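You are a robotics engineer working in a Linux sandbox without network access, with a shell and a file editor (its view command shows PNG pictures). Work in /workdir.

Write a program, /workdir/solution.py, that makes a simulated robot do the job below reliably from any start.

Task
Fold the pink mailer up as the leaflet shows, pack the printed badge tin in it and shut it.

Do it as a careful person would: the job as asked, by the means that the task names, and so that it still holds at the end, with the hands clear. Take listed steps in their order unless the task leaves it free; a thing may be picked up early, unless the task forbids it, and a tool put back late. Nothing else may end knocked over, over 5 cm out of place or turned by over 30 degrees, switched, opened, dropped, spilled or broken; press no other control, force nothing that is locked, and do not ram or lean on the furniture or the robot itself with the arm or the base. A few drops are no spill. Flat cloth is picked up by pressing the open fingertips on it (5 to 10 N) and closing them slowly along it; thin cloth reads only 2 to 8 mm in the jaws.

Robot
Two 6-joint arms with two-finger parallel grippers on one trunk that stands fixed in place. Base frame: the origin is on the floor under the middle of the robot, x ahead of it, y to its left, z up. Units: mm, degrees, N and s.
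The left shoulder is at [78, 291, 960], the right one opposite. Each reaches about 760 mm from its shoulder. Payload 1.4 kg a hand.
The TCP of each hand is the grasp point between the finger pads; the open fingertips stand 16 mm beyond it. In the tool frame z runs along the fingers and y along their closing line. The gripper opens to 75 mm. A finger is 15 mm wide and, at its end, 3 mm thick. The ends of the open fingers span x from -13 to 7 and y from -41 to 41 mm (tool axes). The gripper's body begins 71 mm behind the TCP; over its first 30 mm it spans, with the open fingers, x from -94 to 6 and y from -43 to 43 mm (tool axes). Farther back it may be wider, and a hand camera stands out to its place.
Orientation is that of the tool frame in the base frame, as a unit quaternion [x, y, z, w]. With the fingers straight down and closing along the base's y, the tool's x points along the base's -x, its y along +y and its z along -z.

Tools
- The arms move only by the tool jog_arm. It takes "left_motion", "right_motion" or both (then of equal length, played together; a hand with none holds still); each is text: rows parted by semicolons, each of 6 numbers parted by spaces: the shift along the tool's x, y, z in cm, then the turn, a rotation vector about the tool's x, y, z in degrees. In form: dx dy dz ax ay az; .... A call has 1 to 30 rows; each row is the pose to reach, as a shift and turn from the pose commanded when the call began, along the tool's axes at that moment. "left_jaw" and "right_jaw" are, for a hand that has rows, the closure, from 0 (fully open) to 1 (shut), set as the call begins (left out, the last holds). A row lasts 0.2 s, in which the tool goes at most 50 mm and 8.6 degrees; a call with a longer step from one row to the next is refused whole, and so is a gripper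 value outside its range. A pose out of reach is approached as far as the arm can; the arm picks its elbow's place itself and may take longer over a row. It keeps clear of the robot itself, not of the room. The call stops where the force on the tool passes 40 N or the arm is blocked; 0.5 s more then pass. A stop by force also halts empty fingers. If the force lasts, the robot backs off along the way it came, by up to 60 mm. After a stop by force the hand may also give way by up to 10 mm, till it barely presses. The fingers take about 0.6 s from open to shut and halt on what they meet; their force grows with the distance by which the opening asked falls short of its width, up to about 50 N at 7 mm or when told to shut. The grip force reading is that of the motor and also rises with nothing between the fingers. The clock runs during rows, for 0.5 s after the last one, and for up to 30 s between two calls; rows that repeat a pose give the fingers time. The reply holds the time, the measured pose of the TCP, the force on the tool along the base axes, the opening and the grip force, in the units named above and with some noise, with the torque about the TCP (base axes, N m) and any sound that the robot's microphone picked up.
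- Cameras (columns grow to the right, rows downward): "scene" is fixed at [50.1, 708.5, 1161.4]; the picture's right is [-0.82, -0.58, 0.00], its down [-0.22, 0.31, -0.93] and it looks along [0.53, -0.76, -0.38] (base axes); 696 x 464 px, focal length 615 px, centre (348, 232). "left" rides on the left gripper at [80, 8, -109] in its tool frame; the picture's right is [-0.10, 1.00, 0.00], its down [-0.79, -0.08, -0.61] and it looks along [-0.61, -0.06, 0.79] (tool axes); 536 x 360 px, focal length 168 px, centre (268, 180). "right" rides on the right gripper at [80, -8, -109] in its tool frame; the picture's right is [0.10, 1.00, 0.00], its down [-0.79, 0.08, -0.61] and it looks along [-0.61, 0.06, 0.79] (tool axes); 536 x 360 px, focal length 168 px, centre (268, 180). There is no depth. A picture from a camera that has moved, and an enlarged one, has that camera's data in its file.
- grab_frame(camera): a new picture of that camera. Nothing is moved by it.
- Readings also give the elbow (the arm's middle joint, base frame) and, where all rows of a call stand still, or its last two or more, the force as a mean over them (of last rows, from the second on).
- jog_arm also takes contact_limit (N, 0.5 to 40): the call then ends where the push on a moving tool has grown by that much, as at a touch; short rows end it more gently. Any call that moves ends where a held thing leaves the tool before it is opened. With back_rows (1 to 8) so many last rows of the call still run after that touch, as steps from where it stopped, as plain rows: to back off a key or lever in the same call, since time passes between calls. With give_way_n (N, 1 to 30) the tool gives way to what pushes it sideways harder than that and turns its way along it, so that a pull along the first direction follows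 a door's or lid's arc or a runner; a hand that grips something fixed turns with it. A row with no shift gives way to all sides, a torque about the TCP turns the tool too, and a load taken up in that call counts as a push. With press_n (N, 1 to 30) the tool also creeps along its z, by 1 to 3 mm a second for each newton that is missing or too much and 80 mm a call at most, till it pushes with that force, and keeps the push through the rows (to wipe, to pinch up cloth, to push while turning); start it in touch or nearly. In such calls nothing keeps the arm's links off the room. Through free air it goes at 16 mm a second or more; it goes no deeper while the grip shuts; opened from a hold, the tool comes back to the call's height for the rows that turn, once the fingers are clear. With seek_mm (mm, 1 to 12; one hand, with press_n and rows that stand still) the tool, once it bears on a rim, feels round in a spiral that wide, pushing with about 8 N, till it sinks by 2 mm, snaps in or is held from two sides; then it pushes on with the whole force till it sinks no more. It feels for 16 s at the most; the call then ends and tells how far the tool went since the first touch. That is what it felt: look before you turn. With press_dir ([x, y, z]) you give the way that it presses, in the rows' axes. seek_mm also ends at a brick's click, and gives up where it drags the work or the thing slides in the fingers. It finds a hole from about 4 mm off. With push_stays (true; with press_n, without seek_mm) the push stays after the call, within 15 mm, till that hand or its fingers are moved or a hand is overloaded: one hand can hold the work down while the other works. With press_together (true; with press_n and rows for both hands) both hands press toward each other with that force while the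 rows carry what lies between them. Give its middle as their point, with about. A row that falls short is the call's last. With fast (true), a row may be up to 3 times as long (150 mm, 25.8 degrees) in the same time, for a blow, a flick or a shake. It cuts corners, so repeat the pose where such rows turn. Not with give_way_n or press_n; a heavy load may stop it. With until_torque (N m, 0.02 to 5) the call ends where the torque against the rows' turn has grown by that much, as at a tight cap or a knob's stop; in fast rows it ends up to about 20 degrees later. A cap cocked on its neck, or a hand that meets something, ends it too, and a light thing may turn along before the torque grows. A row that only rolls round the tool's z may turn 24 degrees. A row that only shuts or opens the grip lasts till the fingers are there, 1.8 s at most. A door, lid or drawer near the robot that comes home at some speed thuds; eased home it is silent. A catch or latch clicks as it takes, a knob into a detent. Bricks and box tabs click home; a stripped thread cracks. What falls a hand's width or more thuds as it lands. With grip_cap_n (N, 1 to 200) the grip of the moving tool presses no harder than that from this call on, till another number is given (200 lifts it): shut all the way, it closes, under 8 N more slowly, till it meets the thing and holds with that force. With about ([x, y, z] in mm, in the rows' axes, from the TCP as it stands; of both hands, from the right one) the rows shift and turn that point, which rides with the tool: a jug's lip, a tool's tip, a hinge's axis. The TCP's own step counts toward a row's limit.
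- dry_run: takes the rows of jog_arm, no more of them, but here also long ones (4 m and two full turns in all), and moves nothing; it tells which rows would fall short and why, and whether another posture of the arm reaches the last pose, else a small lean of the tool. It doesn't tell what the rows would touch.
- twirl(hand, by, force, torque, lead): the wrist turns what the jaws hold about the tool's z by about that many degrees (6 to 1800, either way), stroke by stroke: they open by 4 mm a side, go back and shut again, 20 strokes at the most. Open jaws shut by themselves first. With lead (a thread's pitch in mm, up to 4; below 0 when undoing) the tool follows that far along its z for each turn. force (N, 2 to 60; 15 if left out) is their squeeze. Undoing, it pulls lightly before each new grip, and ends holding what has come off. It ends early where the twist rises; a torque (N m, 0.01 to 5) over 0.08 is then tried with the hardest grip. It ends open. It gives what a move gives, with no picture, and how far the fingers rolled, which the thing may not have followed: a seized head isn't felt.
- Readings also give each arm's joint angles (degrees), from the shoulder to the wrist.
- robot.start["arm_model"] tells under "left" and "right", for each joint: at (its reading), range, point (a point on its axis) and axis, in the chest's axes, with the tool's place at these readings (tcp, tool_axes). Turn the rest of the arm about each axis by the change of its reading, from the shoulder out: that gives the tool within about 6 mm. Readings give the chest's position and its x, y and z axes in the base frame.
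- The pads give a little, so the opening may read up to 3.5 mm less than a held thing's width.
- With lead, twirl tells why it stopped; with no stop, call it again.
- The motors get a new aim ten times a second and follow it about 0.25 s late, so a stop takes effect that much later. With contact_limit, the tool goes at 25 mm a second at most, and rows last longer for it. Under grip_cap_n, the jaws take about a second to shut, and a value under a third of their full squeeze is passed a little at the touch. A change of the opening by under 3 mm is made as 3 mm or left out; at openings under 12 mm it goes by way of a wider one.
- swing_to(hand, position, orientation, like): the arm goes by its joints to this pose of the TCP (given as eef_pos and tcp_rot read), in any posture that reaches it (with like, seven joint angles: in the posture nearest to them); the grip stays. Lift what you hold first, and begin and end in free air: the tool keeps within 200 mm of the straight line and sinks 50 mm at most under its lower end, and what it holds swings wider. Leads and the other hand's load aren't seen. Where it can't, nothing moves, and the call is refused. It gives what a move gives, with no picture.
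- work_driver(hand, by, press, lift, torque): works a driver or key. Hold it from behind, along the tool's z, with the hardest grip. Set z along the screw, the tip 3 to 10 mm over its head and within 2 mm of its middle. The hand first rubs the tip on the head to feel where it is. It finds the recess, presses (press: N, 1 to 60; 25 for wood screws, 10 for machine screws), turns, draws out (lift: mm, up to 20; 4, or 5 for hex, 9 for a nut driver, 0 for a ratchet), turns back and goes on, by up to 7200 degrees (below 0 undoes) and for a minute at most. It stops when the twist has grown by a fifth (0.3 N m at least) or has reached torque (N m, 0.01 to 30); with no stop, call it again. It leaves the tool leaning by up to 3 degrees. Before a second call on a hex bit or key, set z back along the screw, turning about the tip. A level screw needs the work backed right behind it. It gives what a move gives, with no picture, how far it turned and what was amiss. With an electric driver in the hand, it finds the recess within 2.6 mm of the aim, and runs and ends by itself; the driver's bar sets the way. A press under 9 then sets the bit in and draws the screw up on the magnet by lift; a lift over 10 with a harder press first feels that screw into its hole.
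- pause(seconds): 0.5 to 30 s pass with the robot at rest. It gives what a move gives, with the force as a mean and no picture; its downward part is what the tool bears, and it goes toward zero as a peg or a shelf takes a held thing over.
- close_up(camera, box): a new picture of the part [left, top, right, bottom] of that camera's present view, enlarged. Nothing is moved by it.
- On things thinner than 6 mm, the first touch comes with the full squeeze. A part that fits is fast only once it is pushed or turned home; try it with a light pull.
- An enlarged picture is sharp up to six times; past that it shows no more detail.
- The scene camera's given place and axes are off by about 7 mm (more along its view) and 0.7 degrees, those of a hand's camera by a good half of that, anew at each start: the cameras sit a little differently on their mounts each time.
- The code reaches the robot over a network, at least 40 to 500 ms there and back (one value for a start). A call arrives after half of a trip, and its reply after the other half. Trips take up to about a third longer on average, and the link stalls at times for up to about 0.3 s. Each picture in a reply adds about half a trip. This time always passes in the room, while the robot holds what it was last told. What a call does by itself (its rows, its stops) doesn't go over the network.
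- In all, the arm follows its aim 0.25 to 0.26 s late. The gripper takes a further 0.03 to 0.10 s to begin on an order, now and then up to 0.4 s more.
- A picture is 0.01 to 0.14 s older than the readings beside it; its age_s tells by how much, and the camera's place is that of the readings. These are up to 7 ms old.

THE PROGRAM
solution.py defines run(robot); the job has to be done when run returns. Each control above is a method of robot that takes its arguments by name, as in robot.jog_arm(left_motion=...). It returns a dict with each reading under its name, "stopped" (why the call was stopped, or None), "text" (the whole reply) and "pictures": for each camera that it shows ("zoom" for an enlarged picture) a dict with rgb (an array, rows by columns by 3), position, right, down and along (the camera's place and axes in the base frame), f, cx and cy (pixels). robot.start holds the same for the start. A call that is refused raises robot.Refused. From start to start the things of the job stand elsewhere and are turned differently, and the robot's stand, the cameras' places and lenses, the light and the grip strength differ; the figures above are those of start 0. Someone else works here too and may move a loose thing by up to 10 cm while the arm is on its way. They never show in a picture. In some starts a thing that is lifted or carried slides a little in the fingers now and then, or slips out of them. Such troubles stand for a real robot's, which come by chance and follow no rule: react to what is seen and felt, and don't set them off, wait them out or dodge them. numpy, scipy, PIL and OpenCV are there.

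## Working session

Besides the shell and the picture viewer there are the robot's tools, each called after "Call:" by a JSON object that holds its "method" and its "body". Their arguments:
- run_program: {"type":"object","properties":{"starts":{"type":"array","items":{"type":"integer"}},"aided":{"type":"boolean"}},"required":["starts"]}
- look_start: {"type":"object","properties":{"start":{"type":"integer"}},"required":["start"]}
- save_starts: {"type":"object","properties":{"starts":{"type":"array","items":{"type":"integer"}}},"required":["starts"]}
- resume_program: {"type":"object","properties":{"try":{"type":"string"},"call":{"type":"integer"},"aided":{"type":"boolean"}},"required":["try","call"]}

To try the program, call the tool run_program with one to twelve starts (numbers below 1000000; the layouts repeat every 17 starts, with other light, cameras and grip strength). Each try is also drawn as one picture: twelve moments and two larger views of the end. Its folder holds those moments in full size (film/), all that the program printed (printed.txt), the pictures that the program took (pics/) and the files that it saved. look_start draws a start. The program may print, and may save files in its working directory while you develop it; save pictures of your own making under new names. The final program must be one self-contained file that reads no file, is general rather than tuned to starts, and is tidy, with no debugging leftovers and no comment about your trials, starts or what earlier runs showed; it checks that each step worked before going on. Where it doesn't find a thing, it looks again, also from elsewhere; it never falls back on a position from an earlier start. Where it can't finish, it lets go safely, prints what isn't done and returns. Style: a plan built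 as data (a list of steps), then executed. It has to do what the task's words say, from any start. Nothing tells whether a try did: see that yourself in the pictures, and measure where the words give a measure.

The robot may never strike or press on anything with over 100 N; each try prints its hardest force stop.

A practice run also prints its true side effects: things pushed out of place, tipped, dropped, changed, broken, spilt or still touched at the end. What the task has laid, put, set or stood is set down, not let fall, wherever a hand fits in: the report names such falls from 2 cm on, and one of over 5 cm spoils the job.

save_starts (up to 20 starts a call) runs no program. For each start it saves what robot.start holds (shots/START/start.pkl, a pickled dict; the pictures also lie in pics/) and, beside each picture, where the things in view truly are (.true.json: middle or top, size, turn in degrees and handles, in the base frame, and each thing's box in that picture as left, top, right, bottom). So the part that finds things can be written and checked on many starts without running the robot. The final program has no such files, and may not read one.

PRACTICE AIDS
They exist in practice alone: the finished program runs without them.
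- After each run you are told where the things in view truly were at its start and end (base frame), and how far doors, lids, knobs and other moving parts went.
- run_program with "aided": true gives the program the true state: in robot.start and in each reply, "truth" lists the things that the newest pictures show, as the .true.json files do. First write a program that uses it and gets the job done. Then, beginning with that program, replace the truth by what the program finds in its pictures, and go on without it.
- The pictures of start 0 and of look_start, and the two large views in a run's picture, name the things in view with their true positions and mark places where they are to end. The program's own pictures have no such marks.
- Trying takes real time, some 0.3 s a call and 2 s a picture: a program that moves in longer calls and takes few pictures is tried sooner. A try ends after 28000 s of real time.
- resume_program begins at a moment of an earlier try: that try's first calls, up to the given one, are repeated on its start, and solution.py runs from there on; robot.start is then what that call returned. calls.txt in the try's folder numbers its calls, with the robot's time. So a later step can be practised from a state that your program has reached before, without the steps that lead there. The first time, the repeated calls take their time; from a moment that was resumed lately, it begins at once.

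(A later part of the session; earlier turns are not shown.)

```bash
cd /workdir && ls fin && wc -l fin/*
```

```text
a_kin.py
b_box.py
c_arm.py
d_see.py
e_find.py
f_touch.py
g_job.py
h_lay.py
i_hold.py
j_walls.py
k_lid.py
z_plan.py
  165 fin/a_kin.py
  117 fin/b_box.py
  169 fin/c_arm.py
  184 fin/d_see.py
  166 fin/e_find.py
   43 fin/f_touch.py
  118 fin/g_job.py
  237 fin/h_lay.py
   94 fin/i_hold.py
  346 fin/j_walls.py
  181 fin/k_lid.py
   82 fin/z_plan.py
 1902 total
```

```bash
cd /workdir && cat fin/z_plan.py fin/g_job.py fin/i_hold.py
```

```text
# ---------------------------------------------------------------- the plan

# A step's goal is a test, or the ranges in which creases have to rest; a step without one checks itself.
Step = namedtuple("Step", "name hold act arguments goal tries", defaults=((), None, 3))
ON_FLOOR, ON_FLAP = Press("right", 65, -20, 60, 42, 0, 24), Press("right", 170, 0, 72, 35, 0, 28)
BY_BACK_WALL = Press("right", 45, 18, 13, 38, 11, 26)
INSIDE = {hand: Press(hand, 42, -8, 30, 30, 7, 16) for hand in HANDS}
CLAMP = {hand: Clamp(hand, 28, 12) for hand in HANDS}
BACK_WALL_STEPS = [
    Step("lift the back wall", ON_FLOOR, lever_wall, ("left", "back", 64, -14, 48), {"back": (20, 100)}, 5),
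    Step("raise the back wall", ON_FLOOR, raise_back_wall, ("left",), {"back": (42, 100)}),
    Step("crease the back wall", ON_FLAP, crease_back_wall, ("left",), {"back": (80, 100)}, 4),
]
PLAN = [
    Step("find the mailer, the tin and the leaflet", None, survey, tries=4),
    Step("set the tin aside", None, park_tin, tries=5),
    Step("lay the blank square before the robot", None, lay_out, (), lies_at("turning_site"), 9),
    Step("give the blank room beside the leaflet", None, slide_past_stand, (), lies_at("flat_site")),
    Step("sight the blank where it lies now", None, recalibrate),
    *BACK_WALL_STEPS,
    Step("slide the blank forward", None, slide_forward, (), lies_at("box_site")),
    Step("lift the front wall", BY_BACK_WALL, lever_wall, ("left", "front", 44, 12, 57), {"front": (13, 100)}, 5),
    Step("raise the front wall", BY_BACK_WALL, push_front_wall, ("left", 92), {"front": (38, 100)}),
    Step("straighten the left front ear", BY_BACK_WALL._replace(force=14), flatten_ear, ("left",),
         {"left front ear": (-20, 10)}),
    Step("crease the front wall", BY_BACK_WALL, crease_front_wall, ("left",), {"front": (80, 100)}, 4),
    *(Step(f"fold the {hand} {wall} ear in", INSIDE[OTHER[hand]], fold_ear, (hand, wall),
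           {f"{hand} {wall} ear": (83, 110)}) for hand in HANDS for wall in ("front", "back")),
    Step("square the walls", INSIDE["left"], square_walls, ("right",), {"front": (81, 95), "back": (81, 95)}),
    *(Step(f"lift the {hand} side flap", None, rock, (hand,), {hand + " outer": (15, 100)}) for hand in HANDS),
    *(Step(f"roll the {hand} side over the ears and lock it", INSIDE[OTHER[hand]], close_side, (hand,),
           side_locked(hand), 4) for hand in ("right", "left")),
    Step("pack the tin", None, pack_tin, tries=4),
    *(step for hand, site in (("left", (388, 41, -84)), ("right", (380, -40, -96))) for step in (
        Step(f"bring the {hand} wing within reach", CLAMP[OTHER[hand]], carry_box, site),
        Step(f"bend the {hand} wing", CLAMP[OTHER[hand]], bend_wing, (hand,), {hand + " wing": (48, 100)}),
        Step(f"crease the {hand} wing", CLAMP[OTHER[hand]], crease_wing, (hand,), {hand + " wing": (84, 105)}))),
    Step("bend the tuck flap", CLAMP["left"], bend_tuck, ("right",), {"tuck": (14, 100)}),
    Step("crease the tuck flap", CLAMP["left"], crease_tuck, ("right",), {"tuck": (64, 100)}),
    Step("bring the box between the hands", CLAMP["left"], carry_box, (390, 0, -94)),
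    Step("crease the lid", None, crease_lid, ("right",), {"lid": (28, 100)}),
    Step("tuck the flap in", None, shut_lid, ("right",), {"lid": (70, 100)}),
    Step("press the lid home", None, press_lid_home, ("left",), {"lid": (88, 100)}, 5),
    Step("take the hands away", None, Job.withdraw, (HANDS, LOOKOUTS[-1])),
]


def reached(job, goal):
    if callable(goal):
        return goal(job)
    return all(low <= job.angles[crease] <= high for crease, (low, high) in goal.items())


def carry_out(job, step):
    """Works at a step until its goal is seen to be reached."""
    trouble = "it doesn't stay as it should"
    for job.attempt in range(step.tries):
        if step.goal and reached(job, step.goal):
            return
        try:
            keep_hold(job, step.hold)
            step.act(job, *step.arguments)
            if not step.goal or reached(job, step.goal):
                return
        except (Setback, job.robot.Refused) as setback:
            trouble = setback
            job.let_go()
            if job.front_edge is not None:
                job.look()
    raise Setback(trouble)


def run(robot):
    job = Job(robot)
    for number, step in enumerate(PLAN):
        try:
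            carry_out(job, step)
        except (Setback, robot.Refused) as setback:
            job.let_go()
            print(f"Stopped: {setback}. Not done: " + "; ".join(left.name for left in PLAN[number:]) + ".")
            return
    print("The mailer is folded, packed and shut.")
# ---------------------------------------------------------------- the robot at work

NO_PUSH = np.zeros(3)
EARLY, LATE = (0, 0.375), (0.625, 1)
# Stances from which a hand's camera sees the mailer: out to its side, y, z, tilt, lean, spin.
LOOKOUTS = [(200, -25, 140, 10, 30, 20), (205, 0, 150, 16, 5, 85), (180, 20, 110, 25, 12, 45),
            (220, -10, 190, 0, 22, 55)]
LEVEL_WITH_LID, FACING_WING = (160, 10, 70, 52, 0, 90), (85, -25, 140, 10, 28, 0)


class Job(Rig):
    """The robot with what it knows of the table, the tin and the mailer; it moves in the mailer's frame."""

    def __init__(self, robot):
        super().__init__(robot)
        self.place, self.angles, self.unsure, self.locked = None, dict.fromkeys(CREASES, 0.0), {}, {}
        self.tin = self.stand = self.front_edge = self.right_edge = None
        self.turning_site = self.flat_site = self.box_site = None
        self.rounds, self.round_places, self.holds, self.attempt = [], [], {}, 0

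    @property
    def frame(self):
        return on_table(self.place)

    @property
    def bench(self):
        """A frame at the mailer that is square to the robot and within reach of both hands."""
        return on_table((np.clip(self.place[0], 350, 430), np.clip(self.place[1], -280, 280), -90))

    def here(self, hand):
        return inv(self.frame) @ self.arms[hand].aim

    def move(self, hand, *path, gap=None, push=None, mm=20, **options):
        push = None if push is None else np.asarray(push) @ self.frame[:3, :3].T
        self.play({hand: Move([self.frame @ tool for tool in path] or None, gap, push)}, mm, **options)

    def route(self, hand, goal, turning=(0, 1)):
        """A straight way for the fingertips to a pose in the base frame; the hand turns over the given part of it."""
        arm, shares = self.arms[hand], np.arange(1, 8) / 8
        first, last = arm.solve(arm.aim)[0], arm.solve(goal)[0]
        return [at_tip(arm_points(hand, first + (last - first) * ramp(share, turning, (0, 1)))[-1][:3, :3],
                       tip_of(arm.aim) * (1 - share) + tip_of(goal) * share) for share in shares] + [goal, goal]

    def travel(self, hand, tool, gap):
        self.play({hand: Move(self.route(hand, self.frame @ tool, EARLY), gap)}, 40)

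    def ease(self, hand, tool):
        """How far a pose in the base frame is from the joints' limits, the robot's trunk and the stand."""
        hub, camera, _, tip = points = apply(tool, [WRIST_IN_TOOL, (88, 0, -120), (-85, 0, -80), (0, 0, TIP)])
        trunk = min(hub[0] - ramp(abs(hub[1]), (120, 200), (245, 195)), camera[0] - 180, tip[0] - 190)
        return min(self.arms[hand].solve(tool)[1], trunk / 2, self.stand.clearance(points).min() / 2 - 20)

    def withdraw(self, hands, lookout):
        goals = {hand: self.bench @ stance(hand, *lookout) for hand in hands}
        gap = FULL_GAP if lookout == FACING_WING else 0
        self.play({hand: Move(self.route(hand, goal, LATE), gap) for hand, goal in goals.items()}, 40)

    def views(self, hands, lookout):
        self.withdraw(hands, lookout)
        return [self.view(self.shoot(hand)) for hand in hands]

    def expect(self, crease, low, likely, high):
        """Notes where a crease may be at the next look."""
        self.expect_one_of((crease,), [likely, *steps(low, high, 2 if crease in ("back", "lid") else 4)])

    def expect_one_of(self, creases, options):
        """Notes the angles that some creases may have together at the next look, the likeliest first."""
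        self.unsure[creases] = [dict(zip(creases, np.atleast_1d(option))) for option in options]

    def likely_angles(self):
        return {**self.angles, **{crease: a for options in self.unsure.values() for crease, a in options[0].items()}}

    def best_lookouts(self):
        if self.angles["lid"] > 65:
            return [LEVEL_WITH_LID, *LOOKOUTS[1:]]
        if any((hand + " wing",) in self.unsure for hand in HANDS) and self.holds:
            return [FACING_WING, *LOOKOUTS[2:]]
        return LOOKOUTS[1:]

    def look(self):
        """Finds the mailer's place and creases anew with the free hands; where it isn't seen, from elsewhere too."""
        self.angles, hands = self.likely_angles(), [hand for hand in HANDS if hand not in self.holds]
        views, lookouts, unsure = self.views(hands, LOOKOUTS[0]), self.best_lookouts(), []
        for number, (span, enough) in enumerate(((24, 0.8), (48, 0.76), (120, 0.7))):
            views += self.views(hands, lookouts[number])
            if self.angles["back"] < 10:
                self.place, span = find_blank(views) if number else self.place, 32
            elif number:
                unsure = [[{crease: a + off} for off in range(-28, 21, 4)]
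                          for crease, a in self.angles.items() if crease not in self.locked]
            place, angles, share = fit_mailer(views, self.place, self.angles, [*self.unsure.values(), *unsure], span)
            if share > enough:
                self.place, self.angles, self.unsure = place, {**angles, **self.locked}, {}
                return
        raise Setback("the mailer is not to be seen as expected")

    def sweep(self, hand, tool_at, start, end, push_at=lambda angle: NO_PUSH, step=5, dwell=0):
        """Follows tool poses and pushes that are given for each angle, and stays so many rows at the end."""
        angles = [*steps(start, end, step)] + [end] * dwell
        self.move(hand, *map(tool_at, angles), push=[*map(push_at, angles)], mm=1.6 * step)

    def lift(self, hand, height, gap=None):
        aim = self.arms[hand].aim
        self.play({hand: Move([aim, shifted(aim, 0, 0, max(0, TABLE + height - tip_of(aim)[2]))], gap, NO_PUSH)}, 12)

    def let_go(self):
        """Frees both hands from whatever they touch."""
        gaps, self.holds = {hand: hold.gap for hand, hold in self.holds.items()}, {}
        for hand, arm in self.arms.items():
            for act in (lambda: self.play({hand: Move(push=NO_PUSH)}),
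                        lambda: self.play({hand: Move(gap=gaps.get(hand, FULL_GAP))}, grip_cap_n=200),
                        lambda: self.play({hand: Move([backed(arm.aim, 40 * (tip_of(arm.aim)[2] < TABLE + 135))])}, 12),
                        lambda: self.lift(hand, 80)):
                with contextlib.suppress(Setback, self.robot.Refused):
                    act()
        self.anchor()


# ---------------------------------------------------------------- holding the mailer

class Press(namedtuple("Press", "hand out y gap tilt lean force")):
    """A hold with the fingertips pressed on the card."""

    def tool(self, job):
        return stance(self.hand, self.out, self.y, BOARD, self.tilt, self.lean, 90)

    def take(self, job):
        job.travel(self.hand, shifted(self.tool(job), 0, 0, 80), self.gap)
        job.move(self.hand, shifted(self.tool(job), 0, 0, 3), mm=12)
        job.move(self.hand, push=-self.force * Z)

    def leave(self, job):
        job.lift(self.hand, 90)


class Clamp(namedtuple("Clamp", "hand gap force")):
    """A hold with the fingers shut on the front wall."""

    def tool(self, job):
        return astride("front", job.angles, (OUT[self.hand] * 40, -89), attitude(self.hand, 44, 0, 90))

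    def take(self, job):
        job.travel(self.hand, shifted(self.tool(job), 0, 0, 55), self.gap)
        pinch(job, self.hand, self.tool(job))
        job.move(self.hand, push=-self.force * Z)

    def leave(self, job):
        job.move(self.hand, push=NO_PUSH)
        job.move(self.hand, gap=self.gap)
        job.lift(self.hand, 90)


def pinch(job, hand, tool):
    """Goes to a pose and shuts the fingers on the card there."""
    job.move(hand, tool, mm=12)
    job.move(hand, gap=0)
    job.move(hand, tool)
    job.arms[hand].gripping = True


def keep_hold(job, hold):
    """Sees to it that the mailer is held in this way, or not at all."""
    for hand, kept in list(job.holds.items()):
        if hold and kept[:-1] == hold[:-1] and norm((tip_of(job.here(hand)) - tip_of(hold.tool(job)))[:2]) < 9:
            if job.arms[hand].push[2] != -hold.force:
                job.move(hand, push=-hold.force * Z)
            return
        kept.leave(job)
        del job.holds[hand]
        if not hold or hold.hand != hand:
            job.look()
    if hold:
        job.holds[hold.hand] = hold
        hold.take(job)


class Rehearsal(Job):
    """Goes through steps without the robot, and notes the poses in the mailer's frame that they take."""

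    def __init__(self, job, plan):
        super().__init__(job.robot)
        self.place, self.poses = np.array([400, 0, -90]), []
        for step in plan:
            keep_hold(self, step.hold)
            step.act(self, *step.arguments)

    def play(self, moves, mm=20, **options):
        for hand, move in moves.items():
            for self.arms[hand].aim in move.path or []:
                self.poses.append((hand, self.here(hand)))

    def travel(self, hand, tool, gap):
        self.move(hand, tool, tool)

    def look(self):
        self.angles = self.likely_angles()


def carry_box(job, x, y, yaw):
    """Takes the clamped box to where the other hand reaches its lid best."""
    (hand, hold), = job.holds.items()
    course = np.linspace(job.place, (max(x, job.front_edge + 85), y, yaw), 5)
    path = [inv(job.frame) @ on_table(place) @ job.here(hand) for place in course]
    job.move(hand, push=NO_PUSH)
    job.move(hand, *(shifted(tool, 0, 0, 4) for tool in path), path[-1], mm=15)
    job.place = course[-1]
    job.move(hand, push=-hold.force * Z)
    job.look()
    if not close_to(job.place, course[-1]):
        raise Setback("the box did not come along with the hand")
```

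```bash
cd /workdir && cat fin/j_walls.py
```

```text
# ---------------------------------------------------------------- the back and front walls and their ears

def sprung(angle):
    """Where a crease comes to rest after it was folded to an angle."""
    return 0.6 * angle - 7


def peel_ear(job, hand, ear, y):
    """Lifts a flat ear off the table by the friction of one finger pad on its edge."""
    s, force = OUT[hand], 8 + job.attempt
    job.expect(ear, 0, 22, 50)

    def pad(out, z):
        return at_tip(attitude(hand, 10), (s * out, y, z), 40, s * X)

    job.travel(hand, pad(150, 40), 40)
    job.move(hand, pad(150, 6), mm=12)
    job.move(hand, pad(150, 0.8), pad(143, 0.5), pad(142, 0), push=[NO_PUSH, NO_PUSH, (-s * force, 0, -2)], mm=2)
    job.sweep(hand, lambda a: pad(90 + 52 * cos(a), 0.8 + 52 * sin(a)), 0, 65,
              lambda a: (-s * force * cos(a), 0, -force * sin(a)))
    job.move(hand, push=NO_PUSH)
    job.move(hand, pad(158, 57), mm=8)
    job.look()


def lever_wall(job, hand, wall, top, lean, bent):
    """Raises a flat wall a little, by pinching one of its ears and using that as a crank."""
    s, ear, y = OUT[hand], f"{hand} {wall} ear", math.copysign(79, PANELS[wall].crease[1])
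    if job.angles[ear] < 12:
        peel_ear(job, hand, ear, y)
    if job.angles[ear] < 12:
        return
    grip = riding(wall, {}, astride(ear, {ear: bent}, (s * 120, y), turn(Y, s * (90 - bent)) @ attitude(hand, 0, lean)))
    job.expect(wall, 0, sprung(top), top)
    job.expect(ear, 10, bent / 2 + 3, 50)
    job.travel(hand, shifted(backed(grip({}), 45), s * 8, 0, 0), FULL_GAP)
    job.move(hand, shifted(grip({}), s * 8, 0, 2), mm=12)
    job.move(hand, shifted(grip({}), s * 4, 0, 1), grip({}), gap=30)
    job.move(hand, gap=0)
    job.sweep(hand, lambda a: grip({wall: a}), 0, top, step=4, dwell=2)
    job.sweep(hand, lambda a: grip({wall: a}), top, top / 2, step=6)
    job.move(hand, gap=60)
    job.move(hand, shifted(backed(job.here(hand), 50), s * 10, 0, 0), mm=12)
    job.look()


def push_back_wall(job, hand, top, dwell, spot_at, tilt_at):
    """Folds the back wall over with the flank of the shut fingers, which come in from the side under the lid."""
    s, rest = OUT[hand], job.angles["back"]

    def tool_at(angle):
        rot = turn(Z, -s * ramp(angle, (35, 75), (10, 0))) @ attitude(hand, tilt_at(angle))
        return touch(["lid", hand + " wing", "back", "tuck"], {"back": angle}, spot_at(angle) * (s, 1), rot, 110)

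    def push_at(angle):
        crease = 3.6 * min(max(angle - rest + 20, 0) * np.clip((angle - rest + 2) / 6, 0, 1), 25 + 0.42 * angle)
        way = turn(X, angle) @ (Z - ramp(angle, (92, 102, 140, 160), (0, 0.75, 0.6, 0.1)) * Y)
        return way * (crease + ramp(angle, (130, 140), (0, 150))) / (spot_at(angle)[1] - 56)

    after = min(sprung(top), 89)
    job.expect("back", rest - 10, after, after + 14)
    first, out = tool_at(rest - 3), 140 - spot_at(rest - 3)[0]
    job.travel(hand, shifted(first, s * (out + 25), 0, 40), 0)
    job.move(hand, shifted(first, s * out, 0, 10), first, mm=12)
    job.sweep(hand, tool_at, rest - 3, top, push_at, step=3, dwell=6)
    job.sweep(hand, tool_at, top, top - 14, lambda a: 0.85 * push_at(a), step=7, dwell=dwell)
    job.sweep(hand, tool_at, top - 14, after - 6, step=8)
    job.move(hand, shifted(job.here(hand), s * (155 - spot_at(after - 6)[0]), 0, 10), mm=19)
    job.look()


def raise_back_wall(job, hand):
    push_back_wall(job, hand, 100, 0,
                   lambda a: np.array([ramp(a, (30, 80), (80, 50)), ramp(a, (30, 80), (163, 170))]), lambda a: 66)


def crease_back_wall(job, hand):
    job.expect(hand + " back ear", -24, -4, 36)
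    job.expect(OTHER[hand] + " back ear", -28, -12, 8)
    push_back_wall(job, hand, 166, 70,
                   lambda a: np.array([ramp(a, (55, 100), (55, 25)),
                                       ramp(a, (50, 85, 98, 130, 150), (180, 168, 162, 113, 104))]),
                   lambda a: ramp(a, (100, 140), (70, 30)))


def push_through(job, hand, tool_at, way_at, start, end):
    """Follows an arc in stages, pushing the harder the more the hand lags; gives the angle that it reached."""
    arm, reached_angle, force = job.arms[hand], start, 2
    angles = steps(start - 10, end + 15, 1)
    tips = np.array([tip_of(job.frame @ tool_at(angle)) for angle in angles])
    for _ in range(int((end - start) / 9.4) + 3):
        goal = min(reached_angle + 15, end)
        job.sweep(hand, tool_at, min(reached_angle + 3, goal), goal, lambda a: force * way_at(a), step=3.5)
        reached_angle, k = angles[norm(tips - tip_of(arm.tool), axis=1).argmin()], abs(angles - goal).argmin()
        onward = unit(tips[k + 1] - tips[k - 1])
        stiffness = 1000 / ((jacobian(hand, arm.q) @ onward) ** 2 / STIFFNESS).sum()
        force = np.clip(force + stiffness * (tips[k] - tip_of(arm.tool)) @ onward, 0, 15)
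        if reached_angle >= end - 2:
            break
    return reached_angle


def push_front_wall(job, hand, top):
    """Folds the front wall over with the flank of the shut fingers, which take it at its raised edge."""
    s, rest = OUT[hand], job.angles["front"]

    def tool_at(angle):
        edge, face = apply(panel_frames({"front": angle})["front"], [(s * 25, -109.3, 0), (s * 25, -99.5, 0)])
        edge, face = edge - (0, 2.5, ramp(edge[2], (8, 25), (4, 11))), face + (0, -2, 3.5)
        return at_tip(attitude(hand, 38, ramp(angle, (30, 90), (10, 0)), 90),
                      edge + (face - edge) * ramp(angle, (85, 105), (0, 1)))

    def way_at(angle):
        return turn(X, -angle) @ (Z + ramp(angle, (20, 70, 130, 160), (1, 0.15, 0.15, 0)) * Y)

    job.expect("front", 0, min(sprung(top), 87), sprung(top) + 14)
    job.travel(hand, shifted(tool_at(rest), 0, -8, 50), 0)
    job.move(hand, shifted(tool_at(rest), 0, -8, 0), tool_at(rest), mm=8)
    top = push_through(job, hand, tool_at, way_at, rest, top)
    job.sweep(hand, tool_at, top, sprung(top) - 5, step=8)
    job.move(hand, shifted(job.here(hand), 0, -5, 45), mm=19)
    job.look()


def crease_front_wall(job, hand):
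    job.expect(hand + " front ear", -28, -8, 12)
    job.expect(OTHER[hand] + " front ear", -28, -14, 8)
    push_front_wall(job, hand, 156)


def flatten_ear(job, hand):
    """Bends a front ear back into line with its wall, which it would else keep from folding over."""
    ear, wall = hand + " front ear", max(job.angles["front"], 62)
    bent, upright, hold = job.angles[ear], {"front": 90}, job.holds[OTHER[hand]]
    grip = riding(ear, upright, astride(ear, upright, (OUT[hand] * 118, -86), attitude(hand, 10, 0, 90)))

    def tool_at(stage):
        return grip({"front": ramp(stage, (0, 6, 12, 20), (wall, 90, 90, 65)),
                     ear: ramp(stage, (0, 12, 16), (bent, -28, 0))})

    job.expect(ear, -15, 0, bent + 10)
    job.expect("front", 30, job.angles["front"], wall + 10)
    first = at_tip(tool_at(0)[:3, :3], tip_of(grip(job.angles)))
    job.travel(hand, backed(first, 40), 45)
    job.move(hand, first, mm=12)
    job.move(hand, tool_at(0), gap=12, mm=3)
    job.move(hold.hand, push=NO_PUSH)
    job.move(hand, gap=0)
    job.move(hold.hand, push=-hold.force * Z)
    job.move(hand, *map(tool_at, range(13)), mm=19)
    job.move(hand, *map(tool_at, range(12, 21)), mm=19)
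    job.move(hand, gap=45)
    job.move(hand, backed(job.here(hand), 50), mm=12)
    job.look()


def fold_ear(job, hand, wall):
    """Pushes an ear right round, so that it springs back to stand square to its wall."""
    s, ear, before, behind = OUT[hand], f"{hand} {wall} ear", job.angles, np.sign(PANELS[wall].crease[1])
    leaning = min(before[wall] - 3, 71)

    def angles_at(angle):
        return {**before, ear: angle, wall: ramp(angle, (90, 168), (before[wall], leaning - 2))}

    def tool_at(angle):
        lean = ramp(angle, (-10, 40), (32, 20)) if wall == "back" else 0
        tool = touch([ear], angles_at(angle), (s * 128, behind * 79),
                     attitude(hand, ramp(angle, (0, 60), (42, 35)), lean, 90), 40)
        return shifted(tool, 0, 0, max(0, 8 - tip_of(tool)[2]))

    job.expect(ear, before[ear] - 10, 91, 104)
    job.expect(wall, 36, leaning, 92)
    first = shifted(tool_at(before[ear]), 0, behind * 12, 0)
    job.travel(hand, shifted(backed(first, 55), s * 20, 0, 0), 0)
    job.move(hand, first, mm=12)
    job.sweep(hand, tool_at, before[ear], 168, lambda a: panel_frames(angles_at(a))[ear][:3, 2] * (0.5 + a / 168), 7, 3)
    job.sweep(hand, tool_at, 168, 80, step=10)
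    job.move(hand, shifted(backed(job.here(hand), 50), s * 20, 0, 0), mm=12)
    job.look()


def square_walls(job, hand):
    """Pushes the front and back walls upright again."""
    s, front, back = OUT[hand], job.angles["front"], job.angles["back"]

    def on_front(angle):
        return touch(["front"], {"front": angle}, (s * 55, -98), attitude(hand, 35, 0, 90), 30)

    def on_back(angle):
        return touch(["lid", hand + " wing"], {"back": angle}, (s * 85, 160), attitude(hand, 58, 8, 50), 70)

    if front < 85:
        job.expect("front", front - 6, 87, 96)
        job.travel(hand, shifted(on_front(front - 12), 0, 0, 50), 0)
        job.move(hand, on_front(front - 12), mm=12)
        job.sweep(hand, on_front, front - 12, 91, lambda a: 1.5 * Y, step=4)
        job.move(hand, on_front(75), shifted(on_front(75), s * 30, 0, 50), push=NO_PUSH, mm=19)
    if back < 86:
        job.expect("back", back - 6, 88, 96)
        job.travel(hand, stance(hand, 170, 0, 110, 45, 0, 45), 0)
        job.move(hand, shifted(on_back(back - 8), s * 80, 0, 10), on_back(back - 8), mm=19)
        job.sweep(hand, on_back, back - 8, 90, lambda a: -0.8 * Y, step=4)
        job.move(hand, on_back(78), shifted(on_back(78), s * 90, 0, 10), push=NO_PUSH, mm=19)
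    job.look()


# ---------------------------------------------------------------- the side walls

SPRUNG_OPEN = [(a, 0, 0) for a in range(0, 36, 5)] + [(a, c, c) for a in (40, 47, 54) for c in range(0, 65, 8)]


def side_creases(hand):
    return tuple(f"{hand} {part}" for part in ("outer", "top", "inner"))


def rock(job, hand):
    """Tips the box over a flat side flap by its front wall, so that the flap stays a little raised."""
    s = OUT[hand]
    grip, crease = astride("front", job.angles, (s * 35, -84), attitude(hand, -5, 0, 90)), s * 93.2 * X

    def tool_at(angle):
        return pose(turn(Y, s * angle), crease) @ shifted(grip, *-crease)

    job.expect(hand + " outer", 0, 27, 45)
    job.travel(hand, backed(grip, 60), 40)
    pinch(job, hand, grip)
    job.sweep(hand, tool_at, 0, 55, lambda a: -2 * Z, dwell=2)
    job.sweep(hand, tool_at, 55, 0, step=6)
    job.move(hand, gap=40)
    job.lift(hand, 90)
    job.look()


def curl_flap(job, hand):
    """Rolls a side flap up and over the ears with one finger, which takes it at its raised edge."""
    s, (outer, top, inner) = OUT[hand], side_creases(hand)

    def flap(roll):
        return panel_frames(dict(zip((outer, top, inner), np.clip(roll - np.array([0, 90, 180]), 0, 90))))[inner]

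    def tool_at(roll):
        edge, face = apply(flap(roll), [(s * 204.8, 0, 0), (s * 193, 0, 0)])
        edge, face = edge + (s * 3, 0, -16), face + (s * ramp(roll, (150, 200), (2, 0)), 0, 3)
        return at_tip(attitude(hand, ramp(roll, (40, 110), (20, 0)), ramp(roll, (30, 70), (15, 28))),
                      edge + (face - edge) * ramp(roll, (70, 95), (0, 1)), 62, -s * X)

    def push_at(roll):
        way = flap(roll)[:3, :3] @ (Z - s * X * ramp(roll, (20, 70), (0.8, 0.1)))
        return way * ramp(roll, (25, 88, 100), (1, 1.5, 3))

    first = tool_at(job.angles[outer])
    job.travel(hand, shifted(first, s * 12, 0, 50), 62)
    job.move(hand, shifted(first, s * 12, 0, 0), first, mm=10)
    job.sweep(hand, tool_at, job.angles[outer], 245, push_at, step=4.5)


def curl_sprung_flap(job, hand):
    """Brings a side flap that has sprung open, still curled, back over the ears between both fingers."""
    s, outer = OUT[hand], hand + " outer"
    cradle = riding(outer, {outer: 90}, at_tip(attitude(hand, 15, 20), (s * 95, 0, 42), 44, s * X))
    start = job.angles[outer] - 6
    job.travel(hand, shifted(cradle({outer: start}), s * 35, 0, 45), 44)
    job.move(hand, cradle({outer: start}), mm=10)
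    job.sweep(hand, lambda a: cradle({outer: a}), start, 90, lambda a: -2 * s * X)
    job.move(hand, stance(hand, 76, 0, 36, 5, 25, 0), stance(hand, 87, 0, 22, 0, 28, 0),
             push=[(-s, 0, -3), (s, 0, -2)], mm=5)


def roll_side(job, hand):
    """Curls a side flap over the ears, pinches it flat and rubs its tabs down into the floor's slots."""
    creases, straddling = side_creases(hand), stance(hand, 90, 0, 18, 0, 28, 0)
    job.expect_one_of(creases, [(90, 80, 99), *SPRUNG_OPEN])
    (curl_sprung_flap if job.angles[creases[1]] + job.angles[creases[2]] > 50 else curl_flap)(job, hand)
    job.clicks = 0
    job.move(hand, *(between(job.here(hand), straddling, t) for t in (0.2, 0.5, 0.8, 1)), gap=30, push=NO_PUSH, mm=19)
    job.lift(job.holds.pop(OTHER[hand]).hand, 12)
    # The card's snap as it is pinched flat may stop the arm.
    with contextlib.suppress(Setback):
        job.move(hand, gap=0)
    job.move(hand, straddling, gap=0, mm=19)
    job.move(hand, gap=0, grip_cap_n=11 + 2 * job.attempt)
    with contextlib.suppress(Setback):
        for force in range(12, 31, 3):
            job.move(hand, push=-force * Z)
            if job.clicks or tip_of(job.arms[hand].tool)[2] < TABLE + 10:
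                break
    job.move(hand, push=NO_PUSH)
    job.move(hand, gap=FULL_GAP, grip_cap_n=200)
    job.move(hand, backed(job.here(hand), 75), mm=19)
    job.lift(OTHER[hand], 90)
    job.look()


def close_side(job, hand):
    """Rolls a side wall, and presses on it above both its tabs so that they click home."""
    creases, on_top = side_creases(hand), stance(hand, 88, 0, 57, -2, 5, 90)
    if job.angles[creases[0]] < 76:
        if min(job.angles["front"], job.angles["back"]) < 84:
            square_walls(job, hand)
        roll_side(job, hand)
    if job.angles[creases[0]] < 76:
        return
    keep_hold(job, None)
    job.travel(hand, shifted(on_top, 0, 0, 35), 50)
    job.move(hand, on_top, mm=8)
    job.move(hand, on_top, on_top, on_top, push=(-2 * OUT[hand], 0, -15 - 2 * job.attempt), mm=19)
    job.lift(hand, 95)
    if not job.clicks:
        job.expect_one_of(creases, SPRUNG_OPEN[::-1])
    before = job.place
    job.look()
    # A box that has shifted has dodged the push.
    if job.clicks and norm(job.place - before) < 6:
        job.locked.update(dict.fromkeys((*creases, hand + " front ear", hand + " back ear"), 90))
        job.angles.update(job.locked)


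def side_locked(hand):
    return lambda job: hand + " inner" in job.locked


# ---------------------------------------------------------------- packing

def tin_in_box(job):
    """Looks whether the tin lies in the box, clear of where the lid's flaps will come down."""
    job.travel("right", stance("right", 40, -15, 130, 5, 5, 90), FULL_GAP)
    seen = find_tin([job.view(job.shoot("right"))], job.place[:2], 50, BOARD)
    if seen is None:
        return False
    job.tin = seen
    return (abs(apply(inv(job.frame) @ on_table(seen), TIN_RIM[:, :3]) - 6 * Y)[:, :2] < (79, 56)).all()


def pack_tin(job):
    """Sets the tin down in the box, with the wrist leant away from the upright lid on the way."""
    if not (job.attempt and tin_in_box(job)):
        goal = shifted(take_tin(job, job.place, (6,)), 0, 3, BOARD)
        leant = at_tip(turn(X, 5) @ goal[:3, :3], tip_of(goal) + 2 * Y)
        over_the_wall = [(175, 0, 14), (175, 0, 68), (0, 0, 68)] if norm((job.tin - job.place)[:2]) > 60 else []
        way = [shifted(leant, *by) for by in (*over_the_wall, (0, 0, 6))]
        carry_tin(job, shifted(job.here("right"), 0, 0, 14), *way, goal)
        if not tin_in_box(job):
            raise Setback("the tin is not seen to lie in the box")
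    job.look()
```

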